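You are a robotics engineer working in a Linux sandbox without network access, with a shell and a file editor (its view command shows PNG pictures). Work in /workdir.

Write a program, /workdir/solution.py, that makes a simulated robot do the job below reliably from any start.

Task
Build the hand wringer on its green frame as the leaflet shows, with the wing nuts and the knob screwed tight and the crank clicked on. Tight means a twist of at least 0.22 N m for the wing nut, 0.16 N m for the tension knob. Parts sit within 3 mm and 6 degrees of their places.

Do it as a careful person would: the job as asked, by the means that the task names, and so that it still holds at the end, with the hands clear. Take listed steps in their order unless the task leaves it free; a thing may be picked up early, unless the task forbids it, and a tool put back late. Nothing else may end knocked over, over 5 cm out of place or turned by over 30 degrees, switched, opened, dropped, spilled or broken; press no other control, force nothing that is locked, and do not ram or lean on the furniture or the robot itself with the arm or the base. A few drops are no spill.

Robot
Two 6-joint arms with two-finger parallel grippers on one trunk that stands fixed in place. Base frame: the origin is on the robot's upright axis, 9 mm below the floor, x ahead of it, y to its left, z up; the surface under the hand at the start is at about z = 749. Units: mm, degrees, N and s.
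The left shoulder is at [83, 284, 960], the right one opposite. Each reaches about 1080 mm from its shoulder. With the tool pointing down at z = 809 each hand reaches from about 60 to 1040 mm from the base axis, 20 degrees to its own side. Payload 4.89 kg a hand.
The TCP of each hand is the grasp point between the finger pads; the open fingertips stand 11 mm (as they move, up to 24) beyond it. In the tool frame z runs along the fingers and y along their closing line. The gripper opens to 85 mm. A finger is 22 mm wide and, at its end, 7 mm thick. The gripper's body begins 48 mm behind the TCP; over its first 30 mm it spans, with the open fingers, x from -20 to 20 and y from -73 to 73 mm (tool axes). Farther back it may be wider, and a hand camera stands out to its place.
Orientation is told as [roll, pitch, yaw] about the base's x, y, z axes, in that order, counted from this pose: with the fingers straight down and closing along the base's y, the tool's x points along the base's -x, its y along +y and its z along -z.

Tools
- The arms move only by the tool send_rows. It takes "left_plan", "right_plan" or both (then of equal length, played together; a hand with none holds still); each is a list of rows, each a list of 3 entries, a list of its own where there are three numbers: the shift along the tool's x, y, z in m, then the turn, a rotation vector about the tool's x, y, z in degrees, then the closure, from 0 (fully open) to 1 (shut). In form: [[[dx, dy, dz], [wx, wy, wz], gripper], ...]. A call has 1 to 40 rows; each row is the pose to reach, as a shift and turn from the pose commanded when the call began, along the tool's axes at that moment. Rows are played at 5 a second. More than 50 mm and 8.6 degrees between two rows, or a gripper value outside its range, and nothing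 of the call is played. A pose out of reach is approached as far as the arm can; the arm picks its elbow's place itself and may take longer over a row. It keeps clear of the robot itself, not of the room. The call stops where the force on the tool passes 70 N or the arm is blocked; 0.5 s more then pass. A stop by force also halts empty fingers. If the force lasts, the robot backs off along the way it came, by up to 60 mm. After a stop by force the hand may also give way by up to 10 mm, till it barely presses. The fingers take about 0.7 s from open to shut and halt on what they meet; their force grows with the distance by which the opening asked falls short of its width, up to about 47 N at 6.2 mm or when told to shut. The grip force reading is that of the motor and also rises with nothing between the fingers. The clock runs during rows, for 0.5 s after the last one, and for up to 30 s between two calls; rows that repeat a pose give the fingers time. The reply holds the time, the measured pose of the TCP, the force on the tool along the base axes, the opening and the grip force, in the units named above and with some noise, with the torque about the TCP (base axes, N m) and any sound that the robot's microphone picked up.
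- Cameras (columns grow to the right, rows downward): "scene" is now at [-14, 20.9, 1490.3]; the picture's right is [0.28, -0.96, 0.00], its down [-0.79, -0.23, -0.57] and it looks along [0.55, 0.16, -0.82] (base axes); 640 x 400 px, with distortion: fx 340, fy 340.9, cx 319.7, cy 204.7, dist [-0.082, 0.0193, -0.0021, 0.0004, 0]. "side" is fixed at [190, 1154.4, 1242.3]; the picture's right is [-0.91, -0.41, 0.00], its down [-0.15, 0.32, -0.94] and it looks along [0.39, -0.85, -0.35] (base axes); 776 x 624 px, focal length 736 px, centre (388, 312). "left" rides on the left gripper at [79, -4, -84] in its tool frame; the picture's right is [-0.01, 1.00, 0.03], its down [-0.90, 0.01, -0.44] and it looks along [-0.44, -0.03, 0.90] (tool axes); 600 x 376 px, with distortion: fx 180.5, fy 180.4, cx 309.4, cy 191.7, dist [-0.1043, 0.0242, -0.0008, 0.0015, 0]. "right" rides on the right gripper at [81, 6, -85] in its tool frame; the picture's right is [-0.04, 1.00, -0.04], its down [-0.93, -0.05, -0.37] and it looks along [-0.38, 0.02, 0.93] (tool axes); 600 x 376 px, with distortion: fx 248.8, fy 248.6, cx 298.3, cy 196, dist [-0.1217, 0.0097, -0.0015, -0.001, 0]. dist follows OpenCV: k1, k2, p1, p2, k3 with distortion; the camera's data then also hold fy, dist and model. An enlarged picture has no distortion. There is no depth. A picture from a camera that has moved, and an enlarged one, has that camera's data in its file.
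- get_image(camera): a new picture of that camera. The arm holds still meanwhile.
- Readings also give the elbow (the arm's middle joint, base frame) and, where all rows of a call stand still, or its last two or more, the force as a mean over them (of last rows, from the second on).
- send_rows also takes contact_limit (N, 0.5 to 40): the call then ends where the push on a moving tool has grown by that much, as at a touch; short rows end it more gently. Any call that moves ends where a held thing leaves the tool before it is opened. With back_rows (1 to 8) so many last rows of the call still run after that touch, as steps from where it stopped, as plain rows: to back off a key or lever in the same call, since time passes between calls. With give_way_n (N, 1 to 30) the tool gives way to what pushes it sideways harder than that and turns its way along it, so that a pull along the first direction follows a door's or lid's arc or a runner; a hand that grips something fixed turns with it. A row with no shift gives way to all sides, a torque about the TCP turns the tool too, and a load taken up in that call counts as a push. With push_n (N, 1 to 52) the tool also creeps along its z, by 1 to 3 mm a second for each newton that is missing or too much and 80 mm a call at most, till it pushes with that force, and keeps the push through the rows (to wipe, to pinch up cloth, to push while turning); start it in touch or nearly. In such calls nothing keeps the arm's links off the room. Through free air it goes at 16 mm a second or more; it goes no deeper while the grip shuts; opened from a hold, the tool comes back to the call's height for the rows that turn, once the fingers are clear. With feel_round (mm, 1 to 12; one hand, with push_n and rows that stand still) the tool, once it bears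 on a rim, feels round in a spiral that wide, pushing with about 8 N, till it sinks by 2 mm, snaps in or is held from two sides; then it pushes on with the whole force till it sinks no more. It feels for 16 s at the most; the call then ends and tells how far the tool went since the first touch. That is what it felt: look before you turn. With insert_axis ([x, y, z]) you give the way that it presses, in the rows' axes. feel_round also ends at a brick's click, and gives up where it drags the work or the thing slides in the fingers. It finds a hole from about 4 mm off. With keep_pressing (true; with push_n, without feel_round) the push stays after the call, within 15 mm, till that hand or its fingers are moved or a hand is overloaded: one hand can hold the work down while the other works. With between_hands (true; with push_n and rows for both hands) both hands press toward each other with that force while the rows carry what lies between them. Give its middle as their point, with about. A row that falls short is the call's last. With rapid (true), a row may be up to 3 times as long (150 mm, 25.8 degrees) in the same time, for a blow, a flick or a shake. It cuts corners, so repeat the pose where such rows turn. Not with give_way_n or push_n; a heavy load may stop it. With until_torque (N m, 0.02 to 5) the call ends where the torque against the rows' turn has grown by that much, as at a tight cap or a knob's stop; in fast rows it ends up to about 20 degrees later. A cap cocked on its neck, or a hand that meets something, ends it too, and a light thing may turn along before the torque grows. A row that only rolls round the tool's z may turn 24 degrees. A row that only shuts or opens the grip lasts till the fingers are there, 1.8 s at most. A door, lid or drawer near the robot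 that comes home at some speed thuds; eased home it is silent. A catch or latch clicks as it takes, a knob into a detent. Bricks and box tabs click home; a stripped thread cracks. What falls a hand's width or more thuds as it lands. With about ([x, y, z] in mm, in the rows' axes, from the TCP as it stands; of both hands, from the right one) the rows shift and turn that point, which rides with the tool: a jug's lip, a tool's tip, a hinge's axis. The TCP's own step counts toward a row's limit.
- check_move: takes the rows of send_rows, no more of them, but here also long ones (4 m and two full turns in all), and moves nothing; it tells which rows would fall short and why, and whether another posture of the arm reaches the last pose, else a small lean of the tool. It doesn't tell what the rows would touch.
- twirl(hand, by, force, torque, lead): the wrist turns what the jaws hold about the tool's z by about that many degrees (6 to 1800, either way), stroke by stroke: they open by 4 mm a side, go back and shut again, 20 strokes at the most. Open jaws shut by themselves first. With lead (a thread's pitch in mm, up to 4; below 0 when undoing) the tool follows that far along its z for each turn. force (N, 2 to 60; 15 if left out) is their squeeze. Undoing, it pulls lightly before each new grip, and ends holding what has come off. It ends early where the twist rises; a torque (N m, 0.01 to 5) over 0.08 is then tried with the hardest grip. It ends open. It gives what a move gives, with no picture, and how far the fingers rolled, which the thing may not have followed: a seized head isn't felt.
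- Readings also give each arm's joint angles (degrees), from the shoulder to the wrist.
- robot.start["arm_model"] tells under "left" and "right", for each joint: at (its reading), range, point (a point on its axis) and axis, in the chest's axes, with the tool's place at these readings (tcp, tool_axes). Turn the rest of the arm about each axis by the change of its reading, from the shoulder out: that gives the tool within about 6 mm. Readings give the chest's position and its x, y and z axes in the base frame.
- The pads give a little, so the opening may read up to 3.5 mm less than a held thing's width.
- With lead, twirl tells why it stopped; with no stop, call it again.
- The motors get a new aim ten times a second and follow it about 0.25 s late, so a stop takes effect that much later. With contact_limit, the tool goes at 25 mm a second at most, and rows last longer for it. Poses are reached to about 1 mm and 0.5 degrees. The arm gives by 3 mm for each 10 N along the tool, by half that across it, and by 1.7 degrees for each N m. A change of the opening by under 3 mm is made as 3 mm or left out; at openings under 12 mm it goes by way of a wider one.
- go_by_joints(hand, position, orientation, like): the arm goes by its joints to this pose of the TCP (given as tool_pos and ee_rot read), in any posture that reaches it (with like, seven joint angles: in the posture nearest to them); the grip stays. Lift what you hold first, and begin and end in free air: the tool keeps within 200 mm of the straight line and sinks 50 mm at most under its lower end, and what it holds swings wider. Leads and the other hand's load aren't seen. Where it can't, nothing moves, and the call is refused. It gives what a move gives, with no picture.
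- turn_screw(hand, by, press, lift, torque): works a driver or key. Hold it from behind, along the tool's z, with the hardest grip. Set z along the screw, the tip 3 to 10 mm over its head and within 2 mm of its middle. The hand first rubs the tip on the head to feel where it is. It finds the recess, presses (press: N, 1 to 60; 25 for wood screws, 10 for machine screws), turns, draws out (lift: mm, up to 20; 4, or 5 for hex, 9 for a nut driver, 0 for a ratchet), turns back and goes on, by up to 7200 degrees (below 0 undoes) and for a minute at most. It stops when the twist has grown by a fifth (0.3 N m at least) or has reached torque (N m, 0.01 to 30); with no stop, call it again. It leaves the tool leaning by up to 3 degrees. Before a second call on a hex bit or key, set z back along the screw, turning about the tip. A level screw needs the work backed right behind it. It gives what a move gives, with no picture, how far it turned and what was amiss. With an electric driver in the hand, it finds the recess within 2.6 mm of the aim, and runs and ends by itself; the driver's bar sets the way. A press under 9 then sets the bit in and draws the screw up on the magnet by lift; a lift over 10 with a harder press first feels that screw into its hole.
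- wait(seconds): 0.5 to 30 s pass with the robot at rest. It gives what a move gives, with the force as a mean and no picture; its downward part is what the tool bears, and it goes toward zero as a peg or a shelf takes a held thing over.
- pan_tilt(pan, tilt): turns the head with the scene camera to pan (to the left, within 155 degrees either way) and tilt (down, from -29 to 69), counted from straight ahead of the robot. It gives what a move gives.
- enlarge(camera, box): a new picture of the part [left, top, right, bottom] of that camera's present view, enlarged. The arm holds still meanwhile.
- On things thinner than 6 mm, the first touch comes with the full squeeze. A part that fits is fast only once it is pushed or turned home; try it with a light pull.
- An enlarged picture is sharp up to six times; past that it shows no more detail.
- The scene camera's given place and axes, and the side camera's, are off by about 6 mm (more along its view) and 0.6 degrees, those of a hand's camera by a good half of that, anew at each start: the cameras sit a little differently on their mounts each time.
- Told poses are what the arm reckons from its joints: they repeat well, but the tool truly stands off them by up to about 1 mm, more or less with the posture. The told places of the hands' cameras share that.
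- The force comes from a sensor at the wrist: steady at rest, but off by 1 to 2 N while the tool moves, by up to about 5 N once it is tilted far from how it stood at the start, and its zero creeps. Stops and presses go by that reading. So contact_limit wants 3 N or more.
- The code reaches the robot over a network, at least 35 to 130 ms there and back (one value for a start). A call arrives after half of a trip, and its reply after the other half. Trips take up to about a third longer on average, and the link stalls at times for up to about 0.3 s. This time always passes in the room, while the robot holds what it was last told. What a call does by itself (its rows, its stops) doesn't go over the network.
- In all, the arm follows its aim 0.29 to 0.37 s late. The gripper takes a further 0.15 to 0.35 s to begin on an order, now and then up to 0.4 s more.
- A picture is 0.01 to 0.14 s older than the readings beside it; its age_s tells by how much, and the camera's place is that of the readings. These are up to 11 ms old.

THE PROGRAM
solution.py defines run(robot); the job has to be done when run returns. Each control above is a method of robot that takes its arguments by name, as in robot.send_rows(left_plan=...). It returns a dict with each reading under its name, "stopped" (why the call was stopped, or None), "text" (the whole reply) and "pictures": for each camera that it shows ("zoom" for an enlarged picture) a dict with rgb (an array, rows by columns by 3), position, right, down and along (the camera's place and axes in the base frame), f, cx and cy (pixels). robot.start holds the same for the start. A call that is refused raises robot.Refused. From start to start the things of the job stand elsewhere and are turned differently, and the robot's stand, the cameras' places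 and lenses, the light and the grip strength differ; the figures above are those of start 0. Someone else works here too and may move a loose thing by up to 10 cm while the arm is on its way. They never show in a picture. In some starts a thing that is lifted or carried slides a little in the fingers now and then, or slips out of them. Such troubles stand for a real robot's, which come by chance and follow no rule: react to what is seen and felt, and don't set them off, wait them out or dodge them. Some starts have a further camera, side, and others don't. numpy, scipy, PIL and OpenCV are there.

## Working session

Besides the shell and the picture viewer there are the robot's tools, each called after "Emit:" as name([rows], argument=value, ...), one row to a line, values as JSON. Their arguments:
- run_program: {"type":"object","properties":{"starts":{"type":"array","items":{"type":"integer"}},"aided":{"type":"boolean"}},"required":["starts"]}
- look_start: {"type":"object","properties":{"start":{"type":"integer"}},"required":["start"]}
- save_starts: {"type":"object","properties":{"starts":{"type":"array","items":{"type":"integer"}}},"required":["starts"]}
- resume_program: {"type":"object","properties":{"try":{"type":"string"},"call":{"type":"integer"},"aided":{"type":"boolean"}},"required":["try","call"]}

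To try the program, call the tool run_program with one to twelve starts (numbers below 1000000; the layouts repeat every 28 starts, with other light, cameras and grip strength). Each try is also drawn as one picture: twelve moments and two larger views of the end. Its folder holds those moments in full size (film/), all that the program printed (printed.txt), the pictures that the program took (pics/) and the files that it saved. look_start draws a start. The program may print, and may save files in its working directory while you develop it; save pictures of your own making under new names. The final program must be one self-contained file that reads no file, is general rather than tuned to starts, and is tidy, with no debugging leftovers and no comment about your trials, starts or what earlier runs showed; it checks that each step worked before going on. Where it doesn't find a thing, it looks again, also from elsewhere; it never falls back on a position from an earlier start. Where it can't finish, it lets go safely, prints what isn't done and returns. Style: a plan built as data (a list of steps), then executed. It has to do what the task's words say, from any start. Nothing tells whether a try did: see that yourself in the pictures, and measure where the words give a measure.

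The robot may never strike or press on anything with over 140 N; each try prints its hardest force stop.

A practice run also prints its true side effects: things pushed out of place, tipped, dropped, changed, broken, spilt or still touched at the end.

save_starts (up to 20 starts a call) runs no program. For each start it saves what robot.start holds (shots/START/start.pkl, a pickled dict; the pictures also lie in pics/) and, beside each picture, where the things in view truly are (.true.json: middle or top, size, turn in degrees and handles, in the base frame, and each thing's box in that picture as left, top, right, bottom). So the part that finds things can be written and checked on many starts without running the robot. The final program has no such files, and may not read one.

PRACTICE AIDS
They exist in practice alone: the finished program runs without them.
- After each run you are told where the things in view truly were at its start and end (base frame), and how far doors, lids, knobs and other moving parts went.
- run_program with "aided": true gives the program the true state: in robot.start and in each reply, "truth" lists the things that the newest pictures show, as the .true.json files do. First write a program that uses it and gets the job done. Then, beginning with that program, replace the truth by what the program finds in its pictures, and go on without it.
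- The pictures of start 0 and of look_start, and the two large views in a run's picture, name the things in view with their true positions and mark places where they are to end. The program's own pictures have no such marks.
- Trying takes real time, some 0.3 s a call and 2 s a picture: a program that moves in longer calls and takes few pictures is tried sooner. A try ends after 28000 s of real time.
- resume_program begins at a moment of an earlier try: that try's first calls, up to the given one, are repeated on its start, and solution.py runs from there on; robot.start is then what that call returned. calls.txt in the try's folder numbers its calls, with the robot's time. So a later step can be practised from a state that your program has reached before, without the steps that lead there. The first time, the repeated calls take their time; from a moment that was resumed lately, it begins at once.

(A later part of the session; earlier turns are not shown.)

```bash
cd /workdir; cat dev/p2_parts.py
```

```text
# ---------------------------------------------------------------- the gripper

X, Y, Z = np.eye(3)
FULL_GAP = 85.0


def fingertip(gap):
    """How far the fingertips stand beyond the TCP at this opening."""
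    return math.sqrt(57.5 ** 2 - (37 - (FULL_GAP - gap) / 2) ** 2) - 33


def slab(half, outline):
    return np.array([(x, y, z) for y, z in outline for x in pm(half)], float)


@functools.lru_cache(None)
def gripper(gap, whole=True):
    """The gripper in the tool's axes, at an opening of whole millimetres; if whole, with its wrist and camera."""
    y, t = gap / 2, fingertip(gap)
    swing = math.asin(37 / 57.5) - math.asin((37 - (FULL_GAP - gap) / 2) / 57.5)
    ky = 30.6 + 31.5 * math.cos(swing) + 3.75 * math.sin(swing)
    kz = -83.5 + 31.5 * math.sin(swing) - 3.75 * math.cos(swing)
    finger = [box(pm(11), (y, y + 7), (t - 37.5, t)),
              slab(7.5, [(y + 7, t - 4), (y + 12.5, t - 6), (y + 13, t - 38), (y + 7, t - 38)]),
              slab(13.5, [(y + 7, t - 42), (y + 28, t - 44), (y + 31, t - 49), (ky + 6, kz), (ky, kz - 6), (ky - 6, kz)]),
              slab(19.5, [(y + 2, t - 43), (y + 8, t - 38), (y + 14, t - 44), (19, -82), (8, -77)]),
              slab(7, [(25, -90), (ky, kz - 6), (ky, kz + 6), (25, -78)])]
    body = [np.vstack([box(pm(17), pm(24), (-60,)), lathe([(39, -100), (39, -145)], sides=12)]),
            lathe([(41, -145), (41, -200)], sides=12), box((-55, -30), pm(25), (-130, -85)),
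            apply(shift(86, 0, -94) @ turn(y=-25), box(pm(19), pm(21), pm(17))), box((35, 80), pm(8), (-130, -98))]
    return Shape(mirrored(finger, 1) + (body if whole else body[:1]), step=5.0)


@dataclass(eq=False)
class Grasp:
    pose: np.ndarray      # of the tool, in the part's axes
    width: float
    cost: float = 0.0

    @property
    def opening(self):
        return min(FULL_GAP, self.width + 13)


ALL_ROUND = tuple(range(-180, 180, 15))


def pinches(points, closing, width, beyond, tilts=(0,), approach=-Z):
    """Grasps that close through one of the points and whose fingertips reach so far beyond it; the tool is
    tilted about the closing line, and either way round. Earlier points and depths are the better ones."""
    found = []
    for (i, point), (j, depth), tilt in itertools.product(enumerate(points), enumerate(beyond), tilts):
        z = turn(*closing * tilt)[:3, :3] @ approach
        T = shift(*(point + z * (depth - fingertip(width))))
        T[:3, :3] = np.c_[np.cross(closing, z), closing, z]
        found += [Grasp(T @ turn(z=spin), width, 0.5 * i + j + abs(tilt) / 15) for spin in (0, 180)]
    return found


def along(ys, z):
    return [(0, y, z) for y in ys]


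# ---------------------------------------------------------------- the wringer
# The frame's axes: x across it, y along the rollers toward the gears, z up from the table under its middle.

POST_Y, POST_TOP, SLOT_FLOOR, STUD_TOP = 105.0, 198.0, 58.0, 226.3
GREY_AXIS, WHITE_AXIS, BRIDGE_TOP, BOSS_TOP, BAR_TOP = 82.0, 128.0, 210.0, 218.0, 192.0
STUDS = ((-26.0, POST_Y), (26.0, -POST_Y))


def rim(radius, at, axis=2, side=1):
    return lathe([(radius, 0)], at, axis, 16), side * np.eye(3)[axis]


def peg(radius, bottom, top, x=0.0, y=0.0, chamfer=1.2):
    return lathe([(radius, bottom), (radius, top - chamfer), (radius - chamfer, top)], (x, y, 0), sides=16)


def frame_shape():
    post = np.vstack([box((10.5, 36), (100, 110), (SLOT_FLOOR, POST_TOP - 5)), box((13.5, 36), (101.5, 108.5), (POST_TOP,))])
    solids = mirrored([post, box((30.2, 83.8), (73.2, 99.8), (73, 80)), peg(3.5, 80, 91.3, 60, 82)], 0, 1)
    solids += mirrored([box(pm(36), (100, 110), (8, SLOT_FLOOR)), box(pm(19.8), (88, 91), (8, 12))], 1)
    solids += mirrored([box((28, 31), pm(59.8), (8, 12)), box((32.8, 36.6), (110, 149), (50, 60)),
                        box((24, 32.8), (110, 117), (50, 59))], 0)
    solids += [box(pm(44.6), (-121.8, 150.5), (0, 8)), box(pm(36.6), (110, 149), (8, 50)),
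               box(pm(36.6), (149, 152.3), (50, 60.5))]
    for x, y in STUDS:
        solids += [peg(4, POST_TOP, STUD_TOP, x, y, 1.0), peg(3.85, POST_TOP, 208.3, -x, y)]
    return Shape(solids, step=3.0)


def bearing_solids():
    horn = np.vstack([box((10.3, 18), (5.7, 11.7), (14,)), box((11.8, 18), (7.1, 11.7), (23,))])
    return [box(pm(10), pm(5.7), (0, 14))] + mirrored([box(pm(18), (5.7, 11.7), (0, 14))], 1) + mirrored([horn], 0, 1)


def roller_solids():
    return [lathe([(21, -91.5), (23, -89.5), (23, 89.5), (21, 91.5)], axis=1, sides=32),
            lathe([(9.9, -120.5), (9.9, 120.5)], axis=1), lathe([(25.8, 120.5), (25.8, 132.5)], axis=1)]


def pan_solids():
    corner = np.array([(x, y, z) for x, y in ((25.6, 81), (24.3, 84.3), (21, 85.6), (21, 84), (24, 81)) for z in (0, 22)])
    return ([box(pm(24), pm(84), (0, 1.5))] + mirrored([box((24, 25.6), pm(81), (0, 22))], 0)
            + mirrored([box(pm(21), (84, 85.6), (0, 22))], 1) + mirrored([corner], 0, 1))


def nut_solids():
    outline = ((6, 1.8), (11.5, 1.8), (19.8, 12), (19.8, 21.3), (12.8, 21.3), (6, 10))
    return [lathe([(9, 0), (9, 11)])] + mirrored([np.array([(x, y, z) for x, z in outline for y in pm(1.8)])], 0)


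def spins(step):
    return [turn(z=angle) for angle in range(0, 360, step)]


@dataclass(eq=False)
class Kind:
    name: str
    shape: Shape
    count: int
    faces: list                                   # turns from its own axes to the ways in which it can lie
    twins: list                                   # turns that leave it the same
    holds: list = field(default_factory=list)     # grasps with which it is fitted
    others: list = field(default_factory=list)    # further grasps, to move it or to turn it over on the table
    raised: float = 0.0                           # how far it lies above the table

    def __post_init__(self):
        rests = []
        for face in self.faces:
            x, y, _ = apply(face, self.shape.centre)
            rests.append(shift(-x, -y, self.raised - apply(face, self.shape.corners)[:, 2].min()) @ face)
        self.faces = rests


UPRIGHT = np.eye(4)
SLIGHT = (0, -15, 15, -30, 30)
FRAME = Kind("frame", frame_shape(), 1, [UPRIGHT], [UPRIGHT])
PAN = Kind("drip pan", Shape(pan_solids()), 1, [UPRIGHT], spins(180),
           pinches(along((22, 10, 35), 15), X, 52, (6,), (0, -15, 15)), pinches(along((0, 45, 65), 15), X, 52, (6,), SLIGHT))
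PALE = Kind("pale bearing block", Shape(bearing_solids(), step=1.0), 2, [UPRIGHT], spins(180),
            pinches([(0, 0, 9.5)], Y, 23.4, (4.5, 1.5), SLIGHT),
            pinches([(0, 0, 9.5)], Y, 23.4, (4.5, 0), ALL_ROUND) + pinches([(0, 0, 9.5)], X, 36, (4.5, 0), ALL_ROUND))
DARK = Kind("dark bearing block",
            Shape([s * [1, 1, -1] + [0, 0, 23] for s in bearing_solids()] + [peg(5.2, 23, 34, chamfer=2)], step=1.0),
            2, [UPRIGHT], spins(180), pinches([(0, 0, 17)], Y, 23.4, (4,), SLIGHT),
            pinches([(0, 0, 16)], Y, 23.4, (5, 0), ALL_ROUND) + pinches([(0, 0, 16)], X, 36, (5, 0), ALL_ROUND))
SPRING = Kind("coil spring", Shape([lathe([(9.3, 0.5), (9.3, 27)])], [rim(6.8, (0, 0, 27))], step=1.0), 2, [UPRIGHT],
              spins(30), pinches([(0, 0, 17)], Y, 18.4, (5,), SLIGHT), pinches([(0, 0, 14)], Y, 18.4, (5, 0), ALL_ROUND))
GREY = Kind("grey roller", Shape(roller_solids() + [lathe([(6.3, -139), (6.3, -120.5)], axis=1)]), 1, [UPRIGHT], [UPRIGHT],
            pinches(along((15, -15, 28), 0), X, 46, (11,), (0, -15, 15)), raised=4.9)
WHITE = Kind("white roller", Shape(roller_solids()), 1, [UPRIGHT], [UPRIGHT], GREY.holds, raised=4.9)
BAR = Kind("pressure bar", Shape([box(pm(15), pm(98.4), (0, 12))] + mirrored([box(pm(9.7), (98.4, 115.2), (0, 12))], 1)),
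           1, [UPRIGHT], spins(180), pinches(along((0, 20, 40), 7), X, 30, (4.5, 2), (0, -15, 15)),
           pinches(along((60, 80), 7), X, 30, (4.5, 0), SLIGHT))
GUARD = Kind("gear guard", Shape([box(pm(31.9), (12.4, 14.9), (0, 107.7)), box(pm(29.4), (-14.9, 12.4), (105.2, 107.7))]
                                 + mirrored([box((29.4, 31.9), (-14.9, 12.4), (0, 107.7))], 0)),
             1, [UPRIGHT], [UPRIGHT], pinches([(0, 3, 97)], X, 64, (8,), SLIGHT), pinches([(0, 0, 95)], X, 64, (8,), ALL_ROUND))
BRIDGE = Kind("top bridge", Shape([box(pm(13.9), pm(93.6), (0, 12)), lathe([(13, 12), (13, 20)])]
                                  + mirrored([box(pm(35.9), (93.6, 116.4), (0, 12))], 1),
                                  [rim(4.75, (x, y, 12)) for x in pm(26) for y in pm(POST_Y)] + [rim(6.6, (0, 0, 20))]),
              1, [UPRIGHT], spins(180), pinches(along((0, 20, 40), 7), X, 28, (4.5, 2), (0, -15, 15)),
              pinches(along((60, 75), 7), X, 28, (4.5, 0), SLIGHT))
NUT = Kind("wing nut", Shape(nut_solids(), [rim(3.9, (0, 0, 0), side=-1), rim(3.9, (0, 0, 11))], step=1.0), 2,
           [turn(x=90), UPRIGHT], spins(180), pinches([(0, 0, 16.5)], X, 39.8, (7,)),
           pinches([(0, 0, 16.5)], X, 39.8, (4, 1, -1), ALL_ROUND) + pinches([(0, 0, 5.5)], X, 22, (3,), (-90, 90)))
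KNOB = Kind("tension knob", Shape([lathe([(3.9, 0), (4.8, 1), (4.8, 44.6)], sides=16),
                                   np.vstack([lathe([(20, 49), (20, 60.5)], sides=6), lathe([(10.6, 44.6)], sides=6)])], step=1.0),
            1, [turn(x=90), turn(x=90) @ turn(z=30)], spins(60), pinches([(0, 0, 55)], Y, 35, (8,), (-45, 45, -35, 35, -55, 55)),
            pinches([(0, 0, 55)], Y, 35, (8,), ALL_ROUND))
BOARD = Kind("feed board", Shape([box(pm(26), pm(97), (0, 12))], [rim(4.25, (0, y, 12)) for y in pm(82)]), 2, [UPRIGHT],
             spins(180), pinches(along((0, 15, -15), 7), X, 52, (4.5,)), pinches(along((30, 50, 70), 7), X, 52, (4.5, 0), SLIGHT))
CRANK = Kind("crank", Shape([lathe([(12.8, -23.5), (12.8, 0)], axis=1), box((0, 65.5), (-21.8, -12.2), pm(4.8)),
                             lathe([(8.8, -21.8), (13, -32), (13, -76), (9, -82)], (58, 0, 0), axis=1)],
                            [(box(pm(5.85), (0,), pm(5.85))[[0, 1, 3, 2]], Y)], step=1.5),
             1, [UPRIGHT], [UPRIGHT], pinches([(58, -45, 0)], X, 26, (10, 7), SLIGHT),
             pinches([(28, -17, 0)], Y, 9.8, (9, 4), SLIGHT))
STAND = Kind("wooden stand", Shape([box(pm(26), pm(26), (0, 3.3)), box(pm(20), pm(20), (3.3, 24))]), 1,
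             [UPRIGHT, turn(x=180)], spins(90))
LOOSE = (PAN, PALE, DARK, SPRING, GREY, WHITE, BAR, GUARD, BRIDGE, NUT, KNOB, BOARD, CRANK, STAND)
```

```bash
cd /workdir; cat dev/p3_robot.py dev/p5_world.py
```

```text
# ---------------------------------------------------------------- the arms and cameras

class Trouble(Exception):
    """Something did not go as it should; the step looks again and retries."""


DOWN = turn(y=180)
SCATTER = np.diag([0.3, 0.3, 0.3, 0.2, 0.2, 0.2]) ** 2


def upright_tool(x, y, z, yaw=0.0):
    return shift(x, y, z) @ turn(z=yaw) @ DOWN


def between(A, B, length=40.0, angle=7.5):
    """Poses in even steps from A (left out) to B."""
    d = six_of(inv(A) @ B)
    n = max(1, math.ceil(np.linalg.norm(d[:3]) / length), math.ceil(np.linalg.norm(d[3:]) / angle))
    return [A @ motion(d * k / n) for k in range(1, n + 1)]


def enlarged(robot, camera, view, points, margin):
    """An enlarged picture of the part of the view that holds the points."""
    near = np.atleast_2d(points)
    near = near[(near - view.pose[:3, 3]) @ view.pose[:3, 2] > 25]
    size = np.array([view.width, view.height], float)
    uv = np.clip(view.project(near), 0, size) if len(near) else np.array([[0, 0], size])
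    pad = margin * view.scale(near.mean(0)) if len(near) else 0
    half = size / 2 * np.clip(((np.ptp(uv, axis=0) + 2 * pad) / size).max(), 1 / 6, 1)
    if half[0] > 0.42 * size[0]:
        return robot.get_image(camera=camera)["pictures"][camera]
    middle = np.clip((uv.min(0) + uv.max(0)) / 2, half, size - half)
    return robot.enlarge(camera=camera, box=[int(v) for v in np.r_[middle - half, middle + half]])["pictures"]["zoom"]


class Arm:
    def __init__(self, robot, name):
        self.robot, self.name = robot, name
        self.side = 1 if name == "left" else -1
        model = robot.start["arm_model"][name]
        point, axis = np.array(model["point"]) + robot.start["chest position"], np.array(model["axis"])
        across, wrist = axis[1], point[6] + axis[6] * ((point[5] - point[6]) @ axis[6])
        self.shoulder = np.r_[point[0, :2], point[1, 2]]
        self.upper, self.fore, self.knuckle = (np.linalg.norm(np.cross(b - a, across)) for a, b in
                                               ((point[1], point[3]), (point[3], point[4]), (point[4], wrist)))
        self.offset = (wrist - point[0]) @ across
        self.hand = np.linalg.norm(np.array(model["tcp"]) + robot.start["chest position"] - wrist)
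        self.closure, self.load = 0.0, None
        self.read(robot.start)
        self.aim, self.doubt = self.pose, 0.05 * SCATTER
        self.view = Picture(robot.start["pictures"][name])
        self.told_mount = inv(self.pose) @ self.view.pose
        self.mount = self.told_mount.copy()

    def read(self, reply):
        self.pose = shift(*reply[self.name + "_tool_pos"])
        self.pose[:3, :3] = Rotation.from_euler("xyz", reply[self.name + "_ee_rot"], degrees=True).as_matrix() @ DOWN[:3, :3]
        self.gap = reply[self.name + "_finger_gap"]
        self.force = np.array(reply[self.name + "_contact_force"])
        self.torque = np.array(reply[self.name + "_wrist_torque"])
        self.reply = reply
        return reply

    def posture(self, tool):
        """For a pose of the tool: the arm's heading, the wrist's spin and points along the arm's last links,
        or None where the arm cannot take it with ease."""
        z = tool[:3, 2]
        wrist = tool[:3, 3] - self.hand * z
        span = wrist - self.shoulder
        if math.hypot(*span[:2]) < abs(self.offset) + 60 or (wrist[0] < 230 and abs(wrist[1]) < 300):
            return None
        course = math.atan2(span[1], span[0]) - math.asin(self.offset / math.hypot(*span[:2]))
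        ahead = np.array([math.cos(course), math.sin(course), 0])
        across = np.array([-ahead[1], ahead[0], 0])
        if abs(z @ across) > 0.93:
            return None
        link = unit(np.cross(z, across))
        knuckle = wrist - self.knuckle * link
        r, h = (knuckle - self.shoulder) @ ahead, knuckle[2] - self.shoulder[2]
        cosine = (r * r + h * h - self.upper ** 2 - self.fore ** 2) / (2 * self.upper * self.fore)
        if not -0.88 < cosine < 0.975:
            return None
        bend = math.acos(cosine)
        lean = math.atan2(r, h) - math.atan2(self.fore * math.sin(bend), self.upper + self.fore * cosine)
        pitch = math.degrees(lean + bend + math.atan2(link[2], link @ ahead))
        spin = math.degrees(math.atan2(-np.cross(link, tool[:3, 0]) @ -z, -link @ tool[:3, 0]))
        if not -55 < pitch < 262 or abs(spin) > 171:
            return None
        elbow = self.shoulder + self.upper * (math.sin(lean) * ahead + math.cos(lean) * Z)
        forearm = knuckle - self.offset * across
        outward = -np.sign(self.offset) * across
        links = ((wrist + 45 * z, wrist - 20 * z), (wrist, knuckle - 20 * link), (knuckle, forearm + 25 * outward), (forearm, elbow))
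        return math.degrees(course), spin, np.vstack([np.linspace(a, b, 2 + int(np.linalg.norm(a - b) / 35)) for a, b in links])

    def reckon(self, aim, doubt=0.0):
        """Rows count from the commanded pose, which is not told: it is tracked, and drawn toward the measured one."""
        step = inv(self.aim) @ aim
        carry = np.kron(np.eye(2), step[:3, :3].T)
        carry[:3, 3:] = step[:3, :3].T @ np.cross(np.radians(step[:3, 3]), np.eye(3))
        self.aim, self.doubt = aim, carry @ self.doubt @ carry.T + (doubt + 0.003) * SCATTER
        miss = six_of(inv(aim) @ self.pose)
        if np.linalg.norm(self.force[:2]) < 4 and abs(self.force[2]) < 9:
            if miss @ np.linalg.solve(self.doubt + SCATTER, miss) > 40:
                self.doubt += 20 * SCATTER
            gain = self.doubt @ np.linalg.inv(self.doubt + SCATTER)
            self.aim, self.doubt = aim @ motion(gain @ miss), self.doubt - gain @ self.doubt

    def follow(self, poses, closure=None, settle=0, **options):
        """Plays the poses, as rows; returns why the arm stopped early, or None."""
        if closure is not None:
            self.closure = float(np.clip(closure, 0, 1))
        poses = list(poses) + [poses[-1]] * settle
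        while poses:
            back, rows = inv(self.aim), []
            for pose in poses[:40]:
                d = six_of(back @ pose)
                if np.linalg.norm(d[3:]) > 165:
                    break
                rows.append([(d[:3] / 1000).tolist(), d[3:].tolist(), self.closure])
            stopped = self.read(self.robot.send_rows(**{self.name + "_plan": rows}, **options))["stopped"]
            if "push_n" in options or "give_way_n" in options:
                self.reckon(self.pose, 30)
            elif stopped:
                line = [T for a, b in zip([self.aim] + poses, poses[:len(rows)]) for T in between(a, b, 0.5, 0.5)]
                self.reckon(min(line, key=lambda T: sum(apart(T, self.pose))), 2)
            else:
                self.reckon(poses[len(rows) - 1])
            if stopped:
                return stopped
            poses = poses[len(rows):]
            if poses:
                poses = between(self.aim, poses[0], 48, 8.4) + poses[1:]
        return None

    def move(self, goal, length=40.0, angle=7.5, **options):
        return self.follow(between(self.aim, goal, length, angle), **options)

    def settle_at(self, goal):
        """Goes to a nearby pose in free air, exactly."""
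        for _ in range(3):
            stopped = self.move(goal, 20, 4, settle=1)
            if stopped or apart(self.pose, goal)[0] < 0.7:
                return stopped
        return None

    def feel_to(self, goal, limit=6.0, length=3.0):
        """Goes straight to the pose, slowly, unless the tool meets something on the way."""
        return self.move(goal, length, 1.5, contact_limit=limit)

    def set_gap(self, gap):
        self.follow([self.aim], closure=(FULL_GAP - gap) / FULL_GAP)

    def look(self, points, margin=12.0):
        self.view.pose = self.pose @ self.mount
        data = enlarged(self.robot, self.name, self.view, points, margin)
        tool = camera_pose(data) @ inv(self.told_mount)
        return Picture(data, tool @ self.mount, tool)

    def screen(self, picture):
        return gripper(round(min(max(self.gap, 0), FULL_GAP)), False), picture.tool


# ---------------------------------------------------------------- what stands where, and the ways between

@dataclass(eq=False)
class Thing:
    kind: Kind
    pose: np.ndarray
    state: str = "loose"      # or "held", "fitted", "fixed"

    @property
    def corners(self):
        return apply(self.pose, self.kind.shape.corners)

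    @property
    def centre(self):
        return apply(self.pose, self.kind.shape.centre)


@dataclass
class Load:
    thing: Thing
    grasp: Grasp
    pose: np.ndarray          # of the thing, in the tool's axes


def lifted(pose, height):
    return shift(z=height) @ pose


def backed(tool, length):
    return tool @ shift(z=-length)


def lean_and_yaw(tool):
    """The tool's orientation as a lean from straight down, after a turn about the upright."""
    axis = np.cross(-Z, tool[:3, 2])
    lean = unit(axis) * math.degrees(math.atan2(np.linalg.norm(axis), -tool[2, 2]))
    return lean, heading(-(turn(*-lean) @ tool)[:3, 0])


BENCH_HEIGHT = 745.0      # a first guess, till the frame is found


class World:
    LINK_RADIUS = 62.0

    def __init__(self, robot):
        self.robot = robot
        self.arms = [Arm(robot, "left"), Arm(robot, "right")]
        self.things = []
        self.frame = None

    @property
    def table(self):
        return self.frame.pose[2, 3] if self.frame else BENCH_HEIGHT

    def screens(self, picture, arm=None, but=None):
        """What may hide a thing in this picture."""
        near = [(t.kind.shape, t.pose) for t in self.things if t is not but and t.state != "held"]
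        return near + ([arm.screen(picture)] if arm else [])

    def clearance(self, arm, tool, gap, load=None, skip=(), limit=25.0, floor=True):
        """How far the hand, its arm and its load keep from everything, up to the limit; None if out of reach."""
        posture = arm.posture(tool)
        if posture is None:
            return None
        links = posture[2]
        bodies = [(gripper(round(gap)), tool)] + ([(load.thing.kind.shape, tool @ load.pose)] if load else [])
        if floor:
            limit = min(limit, min(apply(T, s.corners)[:, 2].min() for s, T in bodies) - self.table + 1)
        limit = min(limit, links[:, 2].min() - self.LINK_RADIUS - self.table)
        for thing in self.things:
            if thing.state != "held" and thing not in skip and not (load and thing is load.thing):
                for shape, pose in bodies:
                    limit = distance(shape, pose, thing.kind.shape, thing.pose, limit)
                near = links[np.linalg.norm(links - thing.centre, axis=1) < thing.kind.shape.radius + 80]
                if len(near):
                    skin = apply(thing.pose, thing.kind.shape.skin[::3])
                    limit = min(limit, np.linalg.norm(near[:, None] - skin, axis=2).min() - self.LINK_RADIUS,
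                                -thing.kind.shape.depth(apply(inv(thing.pose), near)).max() + 25)
        return limit

    def is_clear(self, arm, tools, gap, margin, **more):
        for tool in tools:
            room = self.clearance(arm, tool, gap, limit=margin, **more)
            if room is None or room < margin:
                return False
        return True

    def sweep(self, arm, A, B, height):
        """Up from A to the height, across to over B and down; the wrist keeps away from its stop."""
        (lean_a, yaw_a), (lean_b, yaw_b) = lean_and_yaw(A), lean_and_yaw(B)
        ends = [arm.posture(T) for T in (A, B)]
        yaw_a, yaw_b = (yaw if end is None else end[0] + end[1] + wrap(yaw - end[0] - end[1])
                        for yaw, end in zip((yaw_a, yaw_b), ends))
        a, b = np.r_[A[:2, 3], height, lean_a, yaw_a], np.r_[B[:2, 3], height, lean_b, yaw_b]
        n = max(1, math.ceil(np.linalg.norm((b - a)[:3]) / 40),
                math.ceil((np.linalg.norm(lean_b - lean_a) + abs(yaw_b - yaw_a)) / 8))
        across = [shift(*v[:3]) @ turn(*v[3:6]) @ turn(z=v[6]) @ DOWN for v in np.linspace(a, b, n + 1)]
        rise = between(A, across[0]) if height > A[2, 3] + 0.5 else []
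        sink = between(across[-1], B) if height > B[2, 3] + 0.5 else []
        return rise, across[1:], sink

    def route(self, arm, A, B, gap, load=None, detour=True):
        """A low, clear way for the tool from A to B, or None."""
        if arm.posture(B) is None:
            return None
        room = [self.clearance(arm, T, gap, load) for T in (A, B)]
        room = [-99 if r is None else min(r - 1.5, 12) for r in room]
        low = max(A[2, 3], B[2, 3])
        for height in np.arange(low, max(low + 1, self.table + 480), 30):
            rise, across, sink = self.sweep(arm, A, B, height)
            margin = min(18, max(room)) if len(across) > 2 else min(room)
            halves = [T for a, b in zip(across[:-1], across[1:]) for T in between(a, b, 21, 4.2)] + across[:1]
            spins = [p[1] for p in map(arm.posture, across) if p]
            if (np.abs(np.diff(spins)) < 60).all() and self.is_clear(arm, halves, gap, margin, load=load) \
                    and (room[0] == -99 or self.is_clear(arm, rise, gap, min(room[0], 2.5), load=load)) \
                    and self.is_clear(arm, sink, gap, min(room[1], 4), load=load):
                return rise + across + sink
        for reach, aside in ((470, 250), (400, 60), (560, 480)) if detour else ():
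            via = upright_tool(reach, arm.side * aside, self.table + 350)
            first = self.route(arm, A, via, gap, load, False)
            second = first and self.route(arm, via, B, gap, load, False)
            if second:
                return first + second
        return None

    def park_pose(self, arm):
        return upright_tool(330, arm.side * 740, self.table + 380, arm.side * 45)

    def go(self, arm, goal, gap=None, slow=False):
        """Takes the tool to the goal, with the other arm out of the way."""
        other = self.arms[1 - self.arms.index(arm)]
        if goal is not None and apart(other.pose, self.park_pose(other))[0] > 20:
            self.go(other, None)
        goal = self.park_pose(arm) if goal is None else goal
        way = self.route(arm, arm.aim, goal, max(arm.gap, gap or 0, 0), arm.load)
        if way is None:
            raise Trouble("no clear way for the %s arm" % arm.name)
        if slow:
            way = [T for a, b in zip([arm.aim] + way, way) for T in between(a, b, 25, 5)]
        stopped = arm.follow(way or [goal], None if gap is None else (FULL_GAP - gap) / FULL_GAP, settle=2)
        if stopped or apart(arm.pose, goal)[0] > 12:
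            raise Trouble("the %s arm did not get there: %s" % (arm.name, stopped))

    def viewpoints(self, arm, target, length, leans=(0, 18, 36), margin=25):
        """The tool's poses from which its camera, at that length, has the target well clear of the fingers."""
        aim = arm.mount[:3, 3] + length * np.array([-0.26, 0, 0.966])
        ahead = heading(target - arm.shoulder)
        found = []
        for yaw in sorted(range(-150, 151, 30), key=abs):
            for lean in leans:
                tool = shift(*target) @ turn(z=ahead + yaw) @ turn(y=-lean) @ DOWN @ shift(*-aim)
                if self.is_clear(arm, [tool], FULL_GAP, margin):
                    found.append(tool)
        return found

    def calibrate(self):
        """Finds the frame exactly, and how each hand's camera truly sits, from views of the frame all round."""
        views = []
        for arm in self.arms:
            choice, tools = self.viewpoints(arm, self.frame.centre, 390), []
            while choice and len(tools) < 4:
                def spread(T):
                    turns = np.array([U[:3, :3] for U in tools + [T]])
                    d = turns - turns.mean(0)
                    return np.linalg.det(np.einsum("kij,kil->jl", d, d) + 0.01 * np.eye(3))
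                tools.append(choice.pop(int(np.argmax([round(spread(T), 9) for T in choice]))))
            for tool in sorted(tools, key=lambda T: arm.side * arm.posture(T)[1]):
                try:
                    self.go(arm, tool, FULL_GAP)
                except Trouble:
                    continue
                picture = arm.look(self.frame.corners)
                pose, support = refine([picture], FRAME.shape, self.frame.pose, (8, 8, 8, 0.3, 0.3, 2),
                                       (10, 7, 4, 2, 1), [arm.screen(picture)])
                say("frame view", arm.name, support, six_of(pose))
                if support > 0.45:
                    self.frame.pose = upright(pose)
                    views.append((picture, arm))
        if len(views) < 3:
            raise Trouble("the frame does not show well enough")
        hand = {id(picture): self.arms.index(arm) for picture, arm in views}
        start = self.frame.pose

        def frame_pose(x):
            return start @ motion(np.r_[x[:3], 0, 0, x[3]])

        def mount(x, k):
            return self.arms[k].told_mount @ motion(x[4 + 6 * k:10 + 6 * k])
        x, errors, support = fit_edges(
            [picture for picture, _ in views], FRAME.shape,
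            lambda x, p: inv(p.tool @ mount(x, hand[id(p)])) @ frame_pose(x),
            [8, 8, 8, 2] + [3, 3, 3, 0.4, 0.4, 0.4] * 2, (7, 5, 3, 2, 1.2, 0.8))
        self.frame.pose = frame_pose(x)
        for k, arm in enumerate(self.arms):
            arm.mount = mount(x, k)
        say("calibrated", x, errors, support, six_of(self.frame.pose))


def upright(pose):
    return shift(*pose[:3, 3]) @ turn(z=heading(pose[:3, 0]))
```

```bash
cd /workdir; cat dev/p6_hand.py dev/p7_job.py; for f in x_dev.py x_seed.py x_sweep.py lib.py x_exp2.py build.sh fake.py t_plan.py; do echo "#### $f"; cat dev/$f; done
```

```text
# ---------------------------------------------------------------- taking, turning over and setting down

MOST_LEAN = 56.0
LYING = (5, 5, 0.3, 0.05, 0.05, 8)        # how far the pose of a thing on the table may be off
GRIPPED = (3, 0.5, 3, 0.5, 4, 0.7)        # the same in the fingers, along the tool's axes


@functools.lru_cache(None)
def fits_round(kind, grasp):
    """Whether the open hand goes round the part without touching it."""
    return all(distance(gripper(round(grasp.opening)), backed(grasp.pose, k), kind.shape, UPRIGHT, 2) > 1.5 for k in (0, 15, 30))


class Handler(World):
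    def stand_off(self, kind):
        return 90 if kind.shape.radius < 70 else 160

    def can_take(self, arm, thing, pose, grasp):
        """Whether the hand has room to take the thing, or to set it down, at this pose with this grasp."""
        tool = pose @ grasp.pose
        if -tool[2, 2] < math.cos(math.radians(MOST_LEAN)) or not fits_round(thing.kind, grasp):
            return False
        if apply(tool, gripper(round(grasp.width)).corners)[:, 2].min() < self.table + 1.3:
            return False
        approach = [backed(tool, k) for k in (0, self.stand_off(thing.kind), 15, 30, 45, 70)]
        load = Load(thing, grasp, inv(grasp.pose))
        return (self.is_clear(arm, approach, grasp.opening, 2.5, skip=[thing], floor=False)
                and self.is_clear(arm, [lifted(tool, h) for h in (20, 45)], grasp.width, 1.0, load=load))

    def takes(self, thing, pose, choices):
        """Those of the choices, (cost, arm, grasp, ...), with which the thing can be taken: the best first, each
        with the twin pose that it applies to."""
        rated = []
        for choice, twin in itertools.product(choices, thing.kind.twins):
            cost, arm, grasp = choice[:3]
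            tool = pose @ twin @ grasp.pose
            posture = -tool[2, 2] > math.cos(math.radians(MOST_LEAN)) and arm.posture(tool)
            if posture:
                rated.append((cost + abs(posture[1]) / 90 + 3 * (1 + tool[2, 2]), choice, pose @ twin))
        for _, choice, twin in sorted(rated, key=lambda r: r[0]):
            if self.can_take(choice[1], thing, twin, choice[2]):
                yield choice, twin

    def free_spots(self, thing, most=14):
        """Bare places on the table for setting the thing down, the roomy and near ones first."""
        low, high = self.area.min(0), self.area.max(0)
        spots = np.array([(x, y) for x in np.arange(low[0], high[0], 20) for y in np.arange(low[1], high[1], 20)])
        sides = ConvexHull(self.area).equations
        radius = thing.kind.shape.radius
        inside = -(spots @ sides[:, :2].T + sides[:, 2]).max(1)
        others = np.vstack([apply(t.pose, t.kind.shape.skin[::2])[:, :2] for t in self.things if t is not thing])
        room = KDTree(others).query(spots)[0]
        detour = np.linalg.norm(spots - thing.centre[:2], axis=1) + np.linalg.norm(spots - self.frame.centre[:2], axis=1)
        worth = np.minimum(room, 110) - 0.08 * detour
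        found = []
        for k in np.argsort(-worth):
            if inside[k] > 0.6 * radius and room[k] > min(radius + 10, 50) and len(found) < most \
                    and all(np.linalg.norm(spots[k] - spot) > 55 for spot in found):
                found.append(spots[k])
        return found

    def relay(self, thing, ways, again=True):
        """How to set the thing down elsewhere, so that it can then be taken in one of the ways: an arm, a grasp,
        the twin pose that the grasp applies to and the new pose. None if there is no such move."""
        kind = thing.kind
        choices = [(g.cost * 0.3, arm, g) for arm in self.arms for g in kind.holds + kind.others]
        firsts = list(itertools.islice(self.takes(thing, thing.pose, choices), 40))
        for spot, face in itertools.product(self.free_spots(thing), kind.faces):
            for yaw in range(0, 360, 30):
                rest = shift(*spot, self.table) @ turn(z=yaw) @ face
                if all(distance(kind.shape, rest, t.kind.shape, t.pose, 10) >= 10 for t in self.things if t is not thing) \
                        and next(self.takes(thing, rest, ways), None):
                    for (_, arm, grasp), twin in firsts:
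                        if self.can_take(arm, thing, rest, grasp):
                            return arm, grasp, twin, rest
        return None

    def locate(self, arm, thing):
        """Measures a lying thing anew from where the hand is."""
        picture = arm.look(thing.corners)
        old = thing.pose
        thing.pose, support = refine([picture], thing.kind.shape, thing.pose, LYING, (10, 7, 4, 3, 2, 1, 0.6),
                                     self.screens(picture, arm, thing))
        say("locate", thing.kind.name, arm.name, support, six_of(inv(old) @ thing.pose))
        dbg("locate " + thing.kind.name, picture, [(thing.kind.shape, thing.pose)])

    def pick(self, arm, thing, grasp):
        self.go(arm, backed(thing.pose @ grasp.pose, self.stand_off(thing.kind)), grasp.opening)
        self.locate(arm, thing)
        tool = thing.pose @ grasp.pose
        arm.move(backed(tool, 42))
        stopped = arm.feel_to(tool, 7, 5)
        if not stopped:
            arm.set_gap(0)
        say(" grip", stopped, arm.gap, grasp.width, six_of(inv(tool) @ arm.pose), arm.force)
        if stopped or abs(arm.gap - grasp.width) > 4:
            arm.set_gap(grasp.opening)
            arm.move(backed(tool, 70), 20)
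            raise Trouble("the fingers did not close on the " + thing.kind.name)
        arm.load, thing.state = Load(thing, grasp, inv(arm.pose) @ thing.pose), "held"
        arm.move(lifted(arm.aim, 45), 15)
        say(" lifted", arm.gap, arm.force, arm.torque)

    def measure_load(self, arm, also=()):
        """Measures how the load lies in the fingers, from a picture that also holds the other points."""
        load = arm.load
        shape = load.thing.kind.shape
        picture = arm.look(np.vstack([apply(arm.pose @ load.pose, shape.corners), *also]), 15)
        pose, support = refine([picture], shape, picture.tool @ load.pose, GRIPPED, (3, 2, 1, 0.6),
                               [arm.screen(picture)], picture.tool)
        say(" in hand", support, six_of(inv(picture.tool) @ pose @ inv(load.pose)))
        load.pose = inv(picture.tool) @ pose
        dbg("held " + load.thing.kind.name, picture, [(shape, pose)])
        return picture

    def let_go(self, arm, state, back=50):
        load = arm.load
        load.thing.pose, load.thing.state = arm.pose @ load.pose, state
        arm.set_gap(load.grasp.opening)
        say(" let go", arm.gap, arm.reply.get("sound"), [k for k in arm.reply if "press" in k or "heard" in k or "micro" in k])
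        arm.load = None
        arm.move(backed(arm.aim, back), 15, settle=1)

    def set_down(self, arm, rest):
        thing = arm.load.thing
        self.go(arm, lifted(rest, 25) @ inv(arm.load.pose))
        self.measure_load(arm)
        arm.move(lifted(rest, 6) @ inv(arm.load.pose))
        stopped = arm.feel_to(lifted(rest, -1.5) @ inv(arm.load.pose), 4, 1.5)
        say(" set down", stopped, six_of(inv(rest) @ arm.pose @ arm.load.pose), arm.force)
        self.let_go(arm, "loose")
        thing.pose = rest

    def fetch(self, kind, ways):
        """Gets a part of this kind into a hand in one of the ways, (cost, arm, grasp, ...), and returns that way."""
        for _ in range(3):
            things = [t for t in self.things if t.kind is kind and t.state == "loose"]
            direct = [(thing, *take) for thing in things for take in itertools.islice(self.takes(thing, thing.pose, ways), 1)]
            if direct:
                thing, way, thing.pose = min(direct, key=lambda d: d[1][0])
                self.pick(way[1], thing, way[2])
                return way
            for thing in things:
                move = self.relay(thing, ways)
                if move:
                    arm, grasp, thing.pose, rest = move
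                    say("relay", kind.name, arm.name, grasp.width, grasp.cost, six_of(rest))
                    self.pick(arm, thing, grasp)
                    self.set_down(arm, rest)
                    break
            else:
                break
        raise Trouble("there is no room to take the " + kind.name)


# ---------------------------------------------------------------- the fitting of the parts

@dataclass
class Step:
    skill: str
    kind: Kind
    seat: np.ndarray          # the part's place, in the frame's axes
    entry: float = 0.0        # how far above its place it comes to its guides
    slide: float = 0.0        # how far it may be left to slide down them


class Builder(Handler):
    def ways_down(self, step):
        """The ways to lower the part toward its seat: cost, arm, grasp and the height at which the hand must let go."""
        seat, ways = self.frame.pose @ step.seat, []
        for arm, grasp in itertools.product(self.arms, step.kind.holds):
            reached = None
            for height in np.r_[step.entry + 60, np.arange(step.entry + 15, step.slide, -12), np.arange(step.slide, -1, -2)]:
                if not self.is_clear(arm, [lifted(seat, height) @ grasp.pose], grasp.opening, 2.0):
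                    break
                reached = height
            if reached is not None and reached <= step.slide:
                spin = arm.posture(lifted(seat, reached) @ grasp.pose)[1]
                ways.append((grasp.cost + reached / 10 + abs(spin) / 90, arm, grasp, reached))
        return ways

    def sight(self, arm, guide, points):
        """Measures the load and its guide in one picture; returns the guide's pose as this hand sees it."""
        picture = self.measure_load(arm, [points])
        screens = self.screens(picture, arm, guide) + [(arm.load.thing.kind.shape, picture.tool @ arm.load.pose)]
        pose, support = refine([picture], guide.kind.shape, guide.pose, (1, 1, 0.7, 0.05, 0.05, 0.1), (2, 1, 0.6), screens)
        say(" guide", support, six_of(inv(guide.pose) @ pose))
        return pose if support > 0.4 else guide.pose

    def lower(self, step):
        _, arm, grasp, release = self.fetch(step.kind, self.ways_down(step))
        say("==", step.kind.name, arm.name, grasp.cost, "release at", release)
        load = arm.load
        self.go(arm, lifted(self.frame.pose @ step.seat, step.entry + 12) @ inv(load.pose))
        mouth = apply(lifted(self.frame.pose @ step.seat, step.entry - 15), step.kind.shape.corners)
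        seat = self.sight(arm, self.frame, mouth + np.sign(mouth - mouth.mean(0)) * 15) @ step.seat

        def at(height):
            return lifted(seat, height) @ inv(load.pose)
        arm.settle_at(at(step.entry + 4))
        for height, length in ((max(step.entry - 10, release + 3), 2), (release + 3, 5), (release or -1.5, 1.5)):
            stopped = arm.feel_to(at(height), 10, length)
            say(" down", height, stopped and stopped[:20], six_of(inv(seat) @ arm.pose @ load.pose), arm.force, arm.torque)
            if stopped:
                break
        self.let_go(arm, "fitted", max(50, step.entry + 20 - release))
        load.thing.pose = self.frame.pose @ step.seat
        self.inspect(arm, load.thing)

    def inspect(self, arm, thing):
        picture = arm.look(thing.corners)
        pose, support = refine([picture], thing.kind.shape, thing.pose, (2, 2, 3, 2, 2, 2), (3, 2, 1, 0.6),
                               self.screens(picture, arm, thing))
        say(" seated", support, six_of(inv(thing.pose) @ pose))
        dbg("seated " + thing.kind.name, picture, [(thing.kind.shape, pose)])


ENDS = (POST_Y, -POST_Y)
PLAN = [Step("lower", PAN, shift(z=8), entry=76),
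        *[Step("lower", PALE, shift(0, y, SLOT_FLOOR), entry=140, slide=84) for y in ENDS],
        Step("lower", GREY, shift(z=GREY_AXIS), entry=126),
        Step("lower", WHITE, shift(z=WHITE_AXIS), entry=80),
        *[Step("lower", DARK, shift(0, y, WHITE_AXIS + 1), entry=69, slide=24) for y in ENDS],
        *[Step("lower", SPRING, shift(0, y, 152), entry=46) for y in ENDS],
        Step("lower", BAR, shift(z=180), entry=18),
        Step("lower", GUARD, shift(0, 132.8, 50), entry=106),
        Step("lower", BRIDGE, shift(z=POST_TOP), entry=29)]
#### x_dev.py

# ---- dev helpers
import pickle, os, time
from PIL import Image
np.set_printoptions(precision=2, suppress=True, linewidth=200)
def say(*a):
    print(*[round(float(v),2) if isinstance(v,(float,np.floating)) else v for v in a], flush=True)
def draw(p, items, scale=1, rot=True):
    im=cv2.resize(p.rgb,None,fx=scale,fy=scale,interpolation=cv2.INTER_CUBIC).copy()
    for shape,T in items:
        idx,uv,n,o=shown_edges(p,shape,inv(p.pose)@T,most=1500)
        for q,oo in zip(uv,o):
            q=(q+0.5)*scale-0.5
            cv2.circle(im,(int(q[0]*16),int(q[1]*16)),10,(255,0,255) if oo else (0,255,255),-1,cv2.LINE_AA,4)
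    return np.ascontiguousarray(im[::-1,::-1] if rot else im)
_n=[0]
def dbg(name,p,items=()):
    _n[0]+=1
    Image.fromarray(draw(p,items,rot=p.tool is not None)).save(f'd{_n[0]:03d}_{name.replace(" ","_")}.png')
class Counted:
    '''counts calls, so that a moment can be named to resume_program'''
    def __init__(s,robot,n=0): s._r=robot; s._n=n; s.start=robot.start; s.Refused=robot.Refused
    def __getattr__(s,k):
        f=getattr(s._r,k)
        def call(**a):
            s._n+=1
            return f(**a)
        return call
def save_state(w,name):
    st=dict(things=[(t.kind.name,t.pose,t.state) for t in w.things],arms=[(a.mount,a.told_mount,a.closure,None if a.load is None else (w.things.index(a.load.thing),a.load.grasp.pose,a.load.grasp.width,a.load.pose),dict(rgb=a.view.rgb,f=a.view.f[0],fy=a.view.f[1],cx=a.view.centre[0],cy=a.view.centre[1],dist=a.view.dist),a.aim,a.doubt) for a in w.arms],n=w.robot._n,area=w.area)
    pickle.dump(st,open(f'state_{name}.pkl','wb')); say('STATE',name,'call',w.robot._n)
def load_state(robot,path,start,cls=None):
    st=pickle.load(open(path,'rb')); robot=Counted(robot,st['n'])
    class Fake:
        def __getattr__(s,k): return getattr(robot,k)
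    f=Fake(); f.start=pickle.load(open(f'/workdir/shots/{start}/start.pkl','rb'))
    w=(cls or Builder)(f); w.robot=robot; w.area=st['area']
    K={k.name:k for k in globals().values() if isinstance(k,Kind)}
    w.things=[Thing(K[n],p,s) for n,p,s in st['things']]; w.frame=[t for t in w.things if t.kind is FRAME][0]
    rep=robot.wait(seconds=0.5)
    for a,(m,tm,c,l,v,aim,doubt) in zip(w.arms,st['arms']):
        a.robot=robot; a.mount,a.told_mount,a.closure=m,tm,c; a.read(rep); a.aim,a.doubt=aim,doubt
        a.view=Picture(v,np.eye(4))
        if l: a.load=Load(w.things[l[0]],Grasp(l[1],l[2]),l[3])
    return w
def side(w,pts,name,cam='side',margin=20,items=()):
    v=Picture(w.robot.get_image(camera=cam)['pictures'][cam]) if not hasattr(w,'_v'+cam) else getattr(w,'_v'+cam)
    setattr(w,'_v'+cam,v)
    dbg(name,Picture(enlarged(w.robot,cam,v,pts,margin)),items)
#### x_seed.py
def seed0(w):
    w.frame=Thing(FRAME,shift(620.6,218.3,749.2)@turn(z=-6.5),'fixed'); w.things=[w.frame]
    K={k.name:k for k in LOOSE}
    import json
    for t in json.load(open('/workdir/shots/0/pics/000_scene.true.json'))['things']:
        k=K[t['name']]; x,y,z=t['centre']
        yaw=t['yaw']+(0 if k in (GREY,WHITE,NUT) else 90)
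        w.things.append(Thing(k,shift(x,y,749.4)@turn(z=yaw)@k.faces[0]))
    w.things.append(Thing(CRANK,shift(480.5,11.1,762.4)@turn(z=-4.2)))
    w.things.append(Thing(KNOB,motion(np.array([317,-16.8,768.9,12.8,89.1,.8]))))
    w.things.append(Thing(STAND,shift(374,-174,749.4)@turn(z=-13.4)))
    w.area=np.vstack([t.corners[:,:2] for t in w.things])
def do(w,k,step):
    for attempt in range(3):
        try:
            getattr(w,step.skill)(step); break
        except Trouble as e:
            say('TROUBLE',e)
            for a in w.arms:
                if a.load and 'left the tool' in str(e):
                    say(a.reply['text'].split('head pan')[-1], six_of(a.pose)); a.load.thing.state='loose'; a.load=None
                elif a.load: raise
    save_state(w,str(k))
#### x_sweep.py
def pdict(p): return dict(rgb=p.rgb,f=p.f[0],fy=p.f[1],cx=p.centre[0],cy=p.centre[1],dist=p.dist,pose=p.pose,tool=p.tool)
def run(robot):
    truth={}
    class Spy(Counted):
        def __getattr__(s,k):
            f=Counted.__getattr__(s,k)
            def call(**a):
                r=f(**a)
                T=r.get('truth') or []
                for t in (T['things'] if isinstance(T,dict) else T): truth[(t['name'],*np.round(np.array(t['centre'][:2])/10))]=t
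                return r
            return call
    w=Builder(Spy(robot)); out=[]
    for arm,targets in ((w.arms[0],((740,115),(740,560),(390,560))),(w.arms[1],((390,115),(390,-330),(740,-330)))):
        for x,y in targets:
            t=np.array([x,y,w.table])
            w.go(arm,w.viewpoints(arm,t,480,(0,))[0],85)
            p=arm.look(apply(arm.pose@shift(*apply(inv(arm.pose),t)),box(pm(200),pm(330),(0,))),0)
            out.append(dict(pdict(p),cam=arm.name))
    w.go(w.arms[1],None)
    s=Picture(robot.get_image(camera='scene')['pictures']['scene']); out.append(dict(pdict(s),cam='scene'))
    out.append(dict(pdict(Picture(enlarged(robot,'scene',s,box((600,950),(-450,300),(745,1000)),0))),cam='scene'))
    pickle.dump(dict(pics=out,truth=list(truth.values())),open('sweep.pkl','wb'))
#### lib.py
import glob,sys,json
_src=''.join(open('/workdir/dev/'+f).read() for f in open('/workdir/dev/PARTS').read().split()+['x_dev.py'])
open('/tmp/_all.py','w').write(_src)
exec(compile(_src,'/tmp/_all.py','exec'))
K={k.name:k for k in LOOSE}
def pic(d):
    p=Picture({k:d[k] for k in ('rgb','f','fy','cx','cy','dist')},d['pose'],d['tool']); p.cam=d.get('cam'); return p
def truth_things(T):
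    table=np.median([t['foot_top_z'][0] for t in T if 'roller' not in t['name']]); out=[]
    for t in T:
        k=K[t['name']]; x,y,z=t['centre']
        yaw=t['yaw']+(0 if k in (GREY,WHITE,NUT,PALE,DARK) else 90)
        out.append(Thing(k,shift(x,y,table)@turn(z=yaw)@k.faces[0]))
    return table,out
#### x_exp2.py
def roll(w,arm,angle,dz=0,step=20,**o):
    n=math.ceil(abs(angle)/step)
    rows=[[[0,0,dz*k/n/1000],[0,0,angle*k/n],arm.closure] for k in range(1,n+1)]
    before=arm.pose
    r=arm.read(w.robot.send_rows(**{arm.name+'_plan':rows},**o))
    if r['stopped'] or 'push_n' in o: arm.reckon(arm.pose,30)
    else: arm.reckon(arm.aim@shift(z=dz)@turn(z=angle))
    return r
def run(robot):
    w=load_state(robot,'/workdir/runs/013_start0/state_cal.pkl',0); do(w,11,PLAN[11])
    stud=w.frame.pose@shift(*STUDS[0],0)
    ways=[]
    arm=w.arms[0]
    for g in NUT.holds[:1]:
        yaw=[y for y in range(0,360,15) if (p:=arm.posture(lifted(stud,226)@turn(z=y)@g.pose)) and 75<p[1]<=90][0]
        ways.append((0,arm,g,yaw))
    _,arm,g,yaw=w.fetch(NUT,ways); L=arm.load
    seat=stud@turn(z=yaw)
    w.go(arm,lifted(seat,240)@inv(L.pose))
    fr=w.sight(arm,w.frame,apply(stud,box(pm(40),pm(20),(200,226))))
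    seat=fr@inv(w.frame.pose)@seat
    def st(n,r=None): say(n,six_of(inv(seat)@arm.pose@L.pose),'F',arm.force,'T',arm.torque,'gap',arm.gap,arm.reply[arm.name+'_joint angles'][-1],(arm.reply['stopped'] or '')[:70],arm.reply.get('heard',''))
    arm.settle_at(lifted(seat,229)@inv(L.pose)); st('above'); save_state(w,'above')
    arm.feel_to(lifted(seat,212)@inv(L.pose),5,1); st('touch')
    arm.follow([arm.aim]*3,push_n=5); st('push')
    for k in range(6):
        roll(w,arm,30,step=10,push_n=5,until_torque=0.15); st('turn')
    for k in range(3):
        arm.set_gap(50); st('open')
        if k==0: dbg('nut',arm.look(apply(stud,box(pm(25),pm(25),(200,250)))))
        roll(w,arm,-180); arm.set_gap(0); st('shut')
        roll(w,arm,180,push_n=3,until_torque=0.15); st('turn')
    save_state(w,'nut3')
#### build.sh
#!/bin/bash
cd /workdir/dev
cat "$@" > ../solution.py
python3 -c "import ast;ast.parse(open('/workdir/solution.py').read())"
#### fake.py
# offline stand-in: perfect motion, no pictures; used to test planning only
class FakeRobot:
    Refused=type('Refused',(Exception,),{})
    def __init__(s,n):
        s.start=pickle.load(open(f'/workdir/shots/{n}/start.pkl','rb')); s.state=dict(s.start); s.rows=0; s.calls=0; s.w=None; s._n=0
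        s.T={}
        for a in ('left','right'):
            T=shift(*s.start[a+'_tool_pos']); T[:3,:3]=Rotation.from_euler('xyz',s.start[a+'_ee_rot'],degrees=True).as_matrix()@DOWN[:3,:3]; s.T[a]=T
    def send_rows(s,left_plan=None,right_plan=None,**k):
        s.calls+=1
        for a,rows in (('left',left_plan),('right',right_plan)):
            if not rows: continue
            assert len(rows)<=40
            P=[np.eye(4)]+[motion(np.r_[np.array(r[0])*1000,r[1]]) for r in rows]
            for A,B in zip(P,P[1:]):
                d,an=apart(A,B); d6=six_of(inv(A)@B)
                assert d<=50.01 and (an<=8.6 or (d<.5 and an<=24 and np.linalg.norm(d6[3:5])<.3)),(d,an)
            s.rows+=len(rows); s.T[a]=s.T[a]@P[-1]
            s.state[a+'_tool_pos']=list(s.T[a][:3,3]); s.state[a+'_ee_rot']=list(Rotation.from_matrix((s.T[a]@inv(DOWN))[:3,:3]).as_euler('xyz',degrees=True))
            s.state[a+'_finger_gap']=max(85*(1-rows[-1][2]),getattr(s,'width',0))
        s.state['stopped']=None
        return dict(s.state)
    def wait(s,**k): return dict(s.state)
def faked(cls):
    class F(cls):
        def locate(s,arm,thing): pass
        def pick(s,arm,thing,grasp): s.robot.width=grasp.width; super().pick(arm,thing,grasp)
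        def measure_load(s,arm,also=()): pass
        def sight(s,arm,guide,points): return guide.pose
        def inspect(s,arm,thing): s.robot.width=0
    return F
#### t_plan.py
exec(''.join(open(f).read() for f in ('p1_geom.py','p2_parts.py','p3_robot.py','p5_world.py','p6_hand.py','p7_job.py','x_dev.py','x_seed.py','fake.py')))
_say=say
def say(*a):
    if a[0] in('==','relay','cpu'): _say(*a)
r=FakeRobot(0); w=faked(Builder)(r); seed0(w)
for step in PLAN:
    t=time.process_time(); getattr(w,step.skill)(step); say('cpu',time.process_time()-t,r.calls,r.rows)
```

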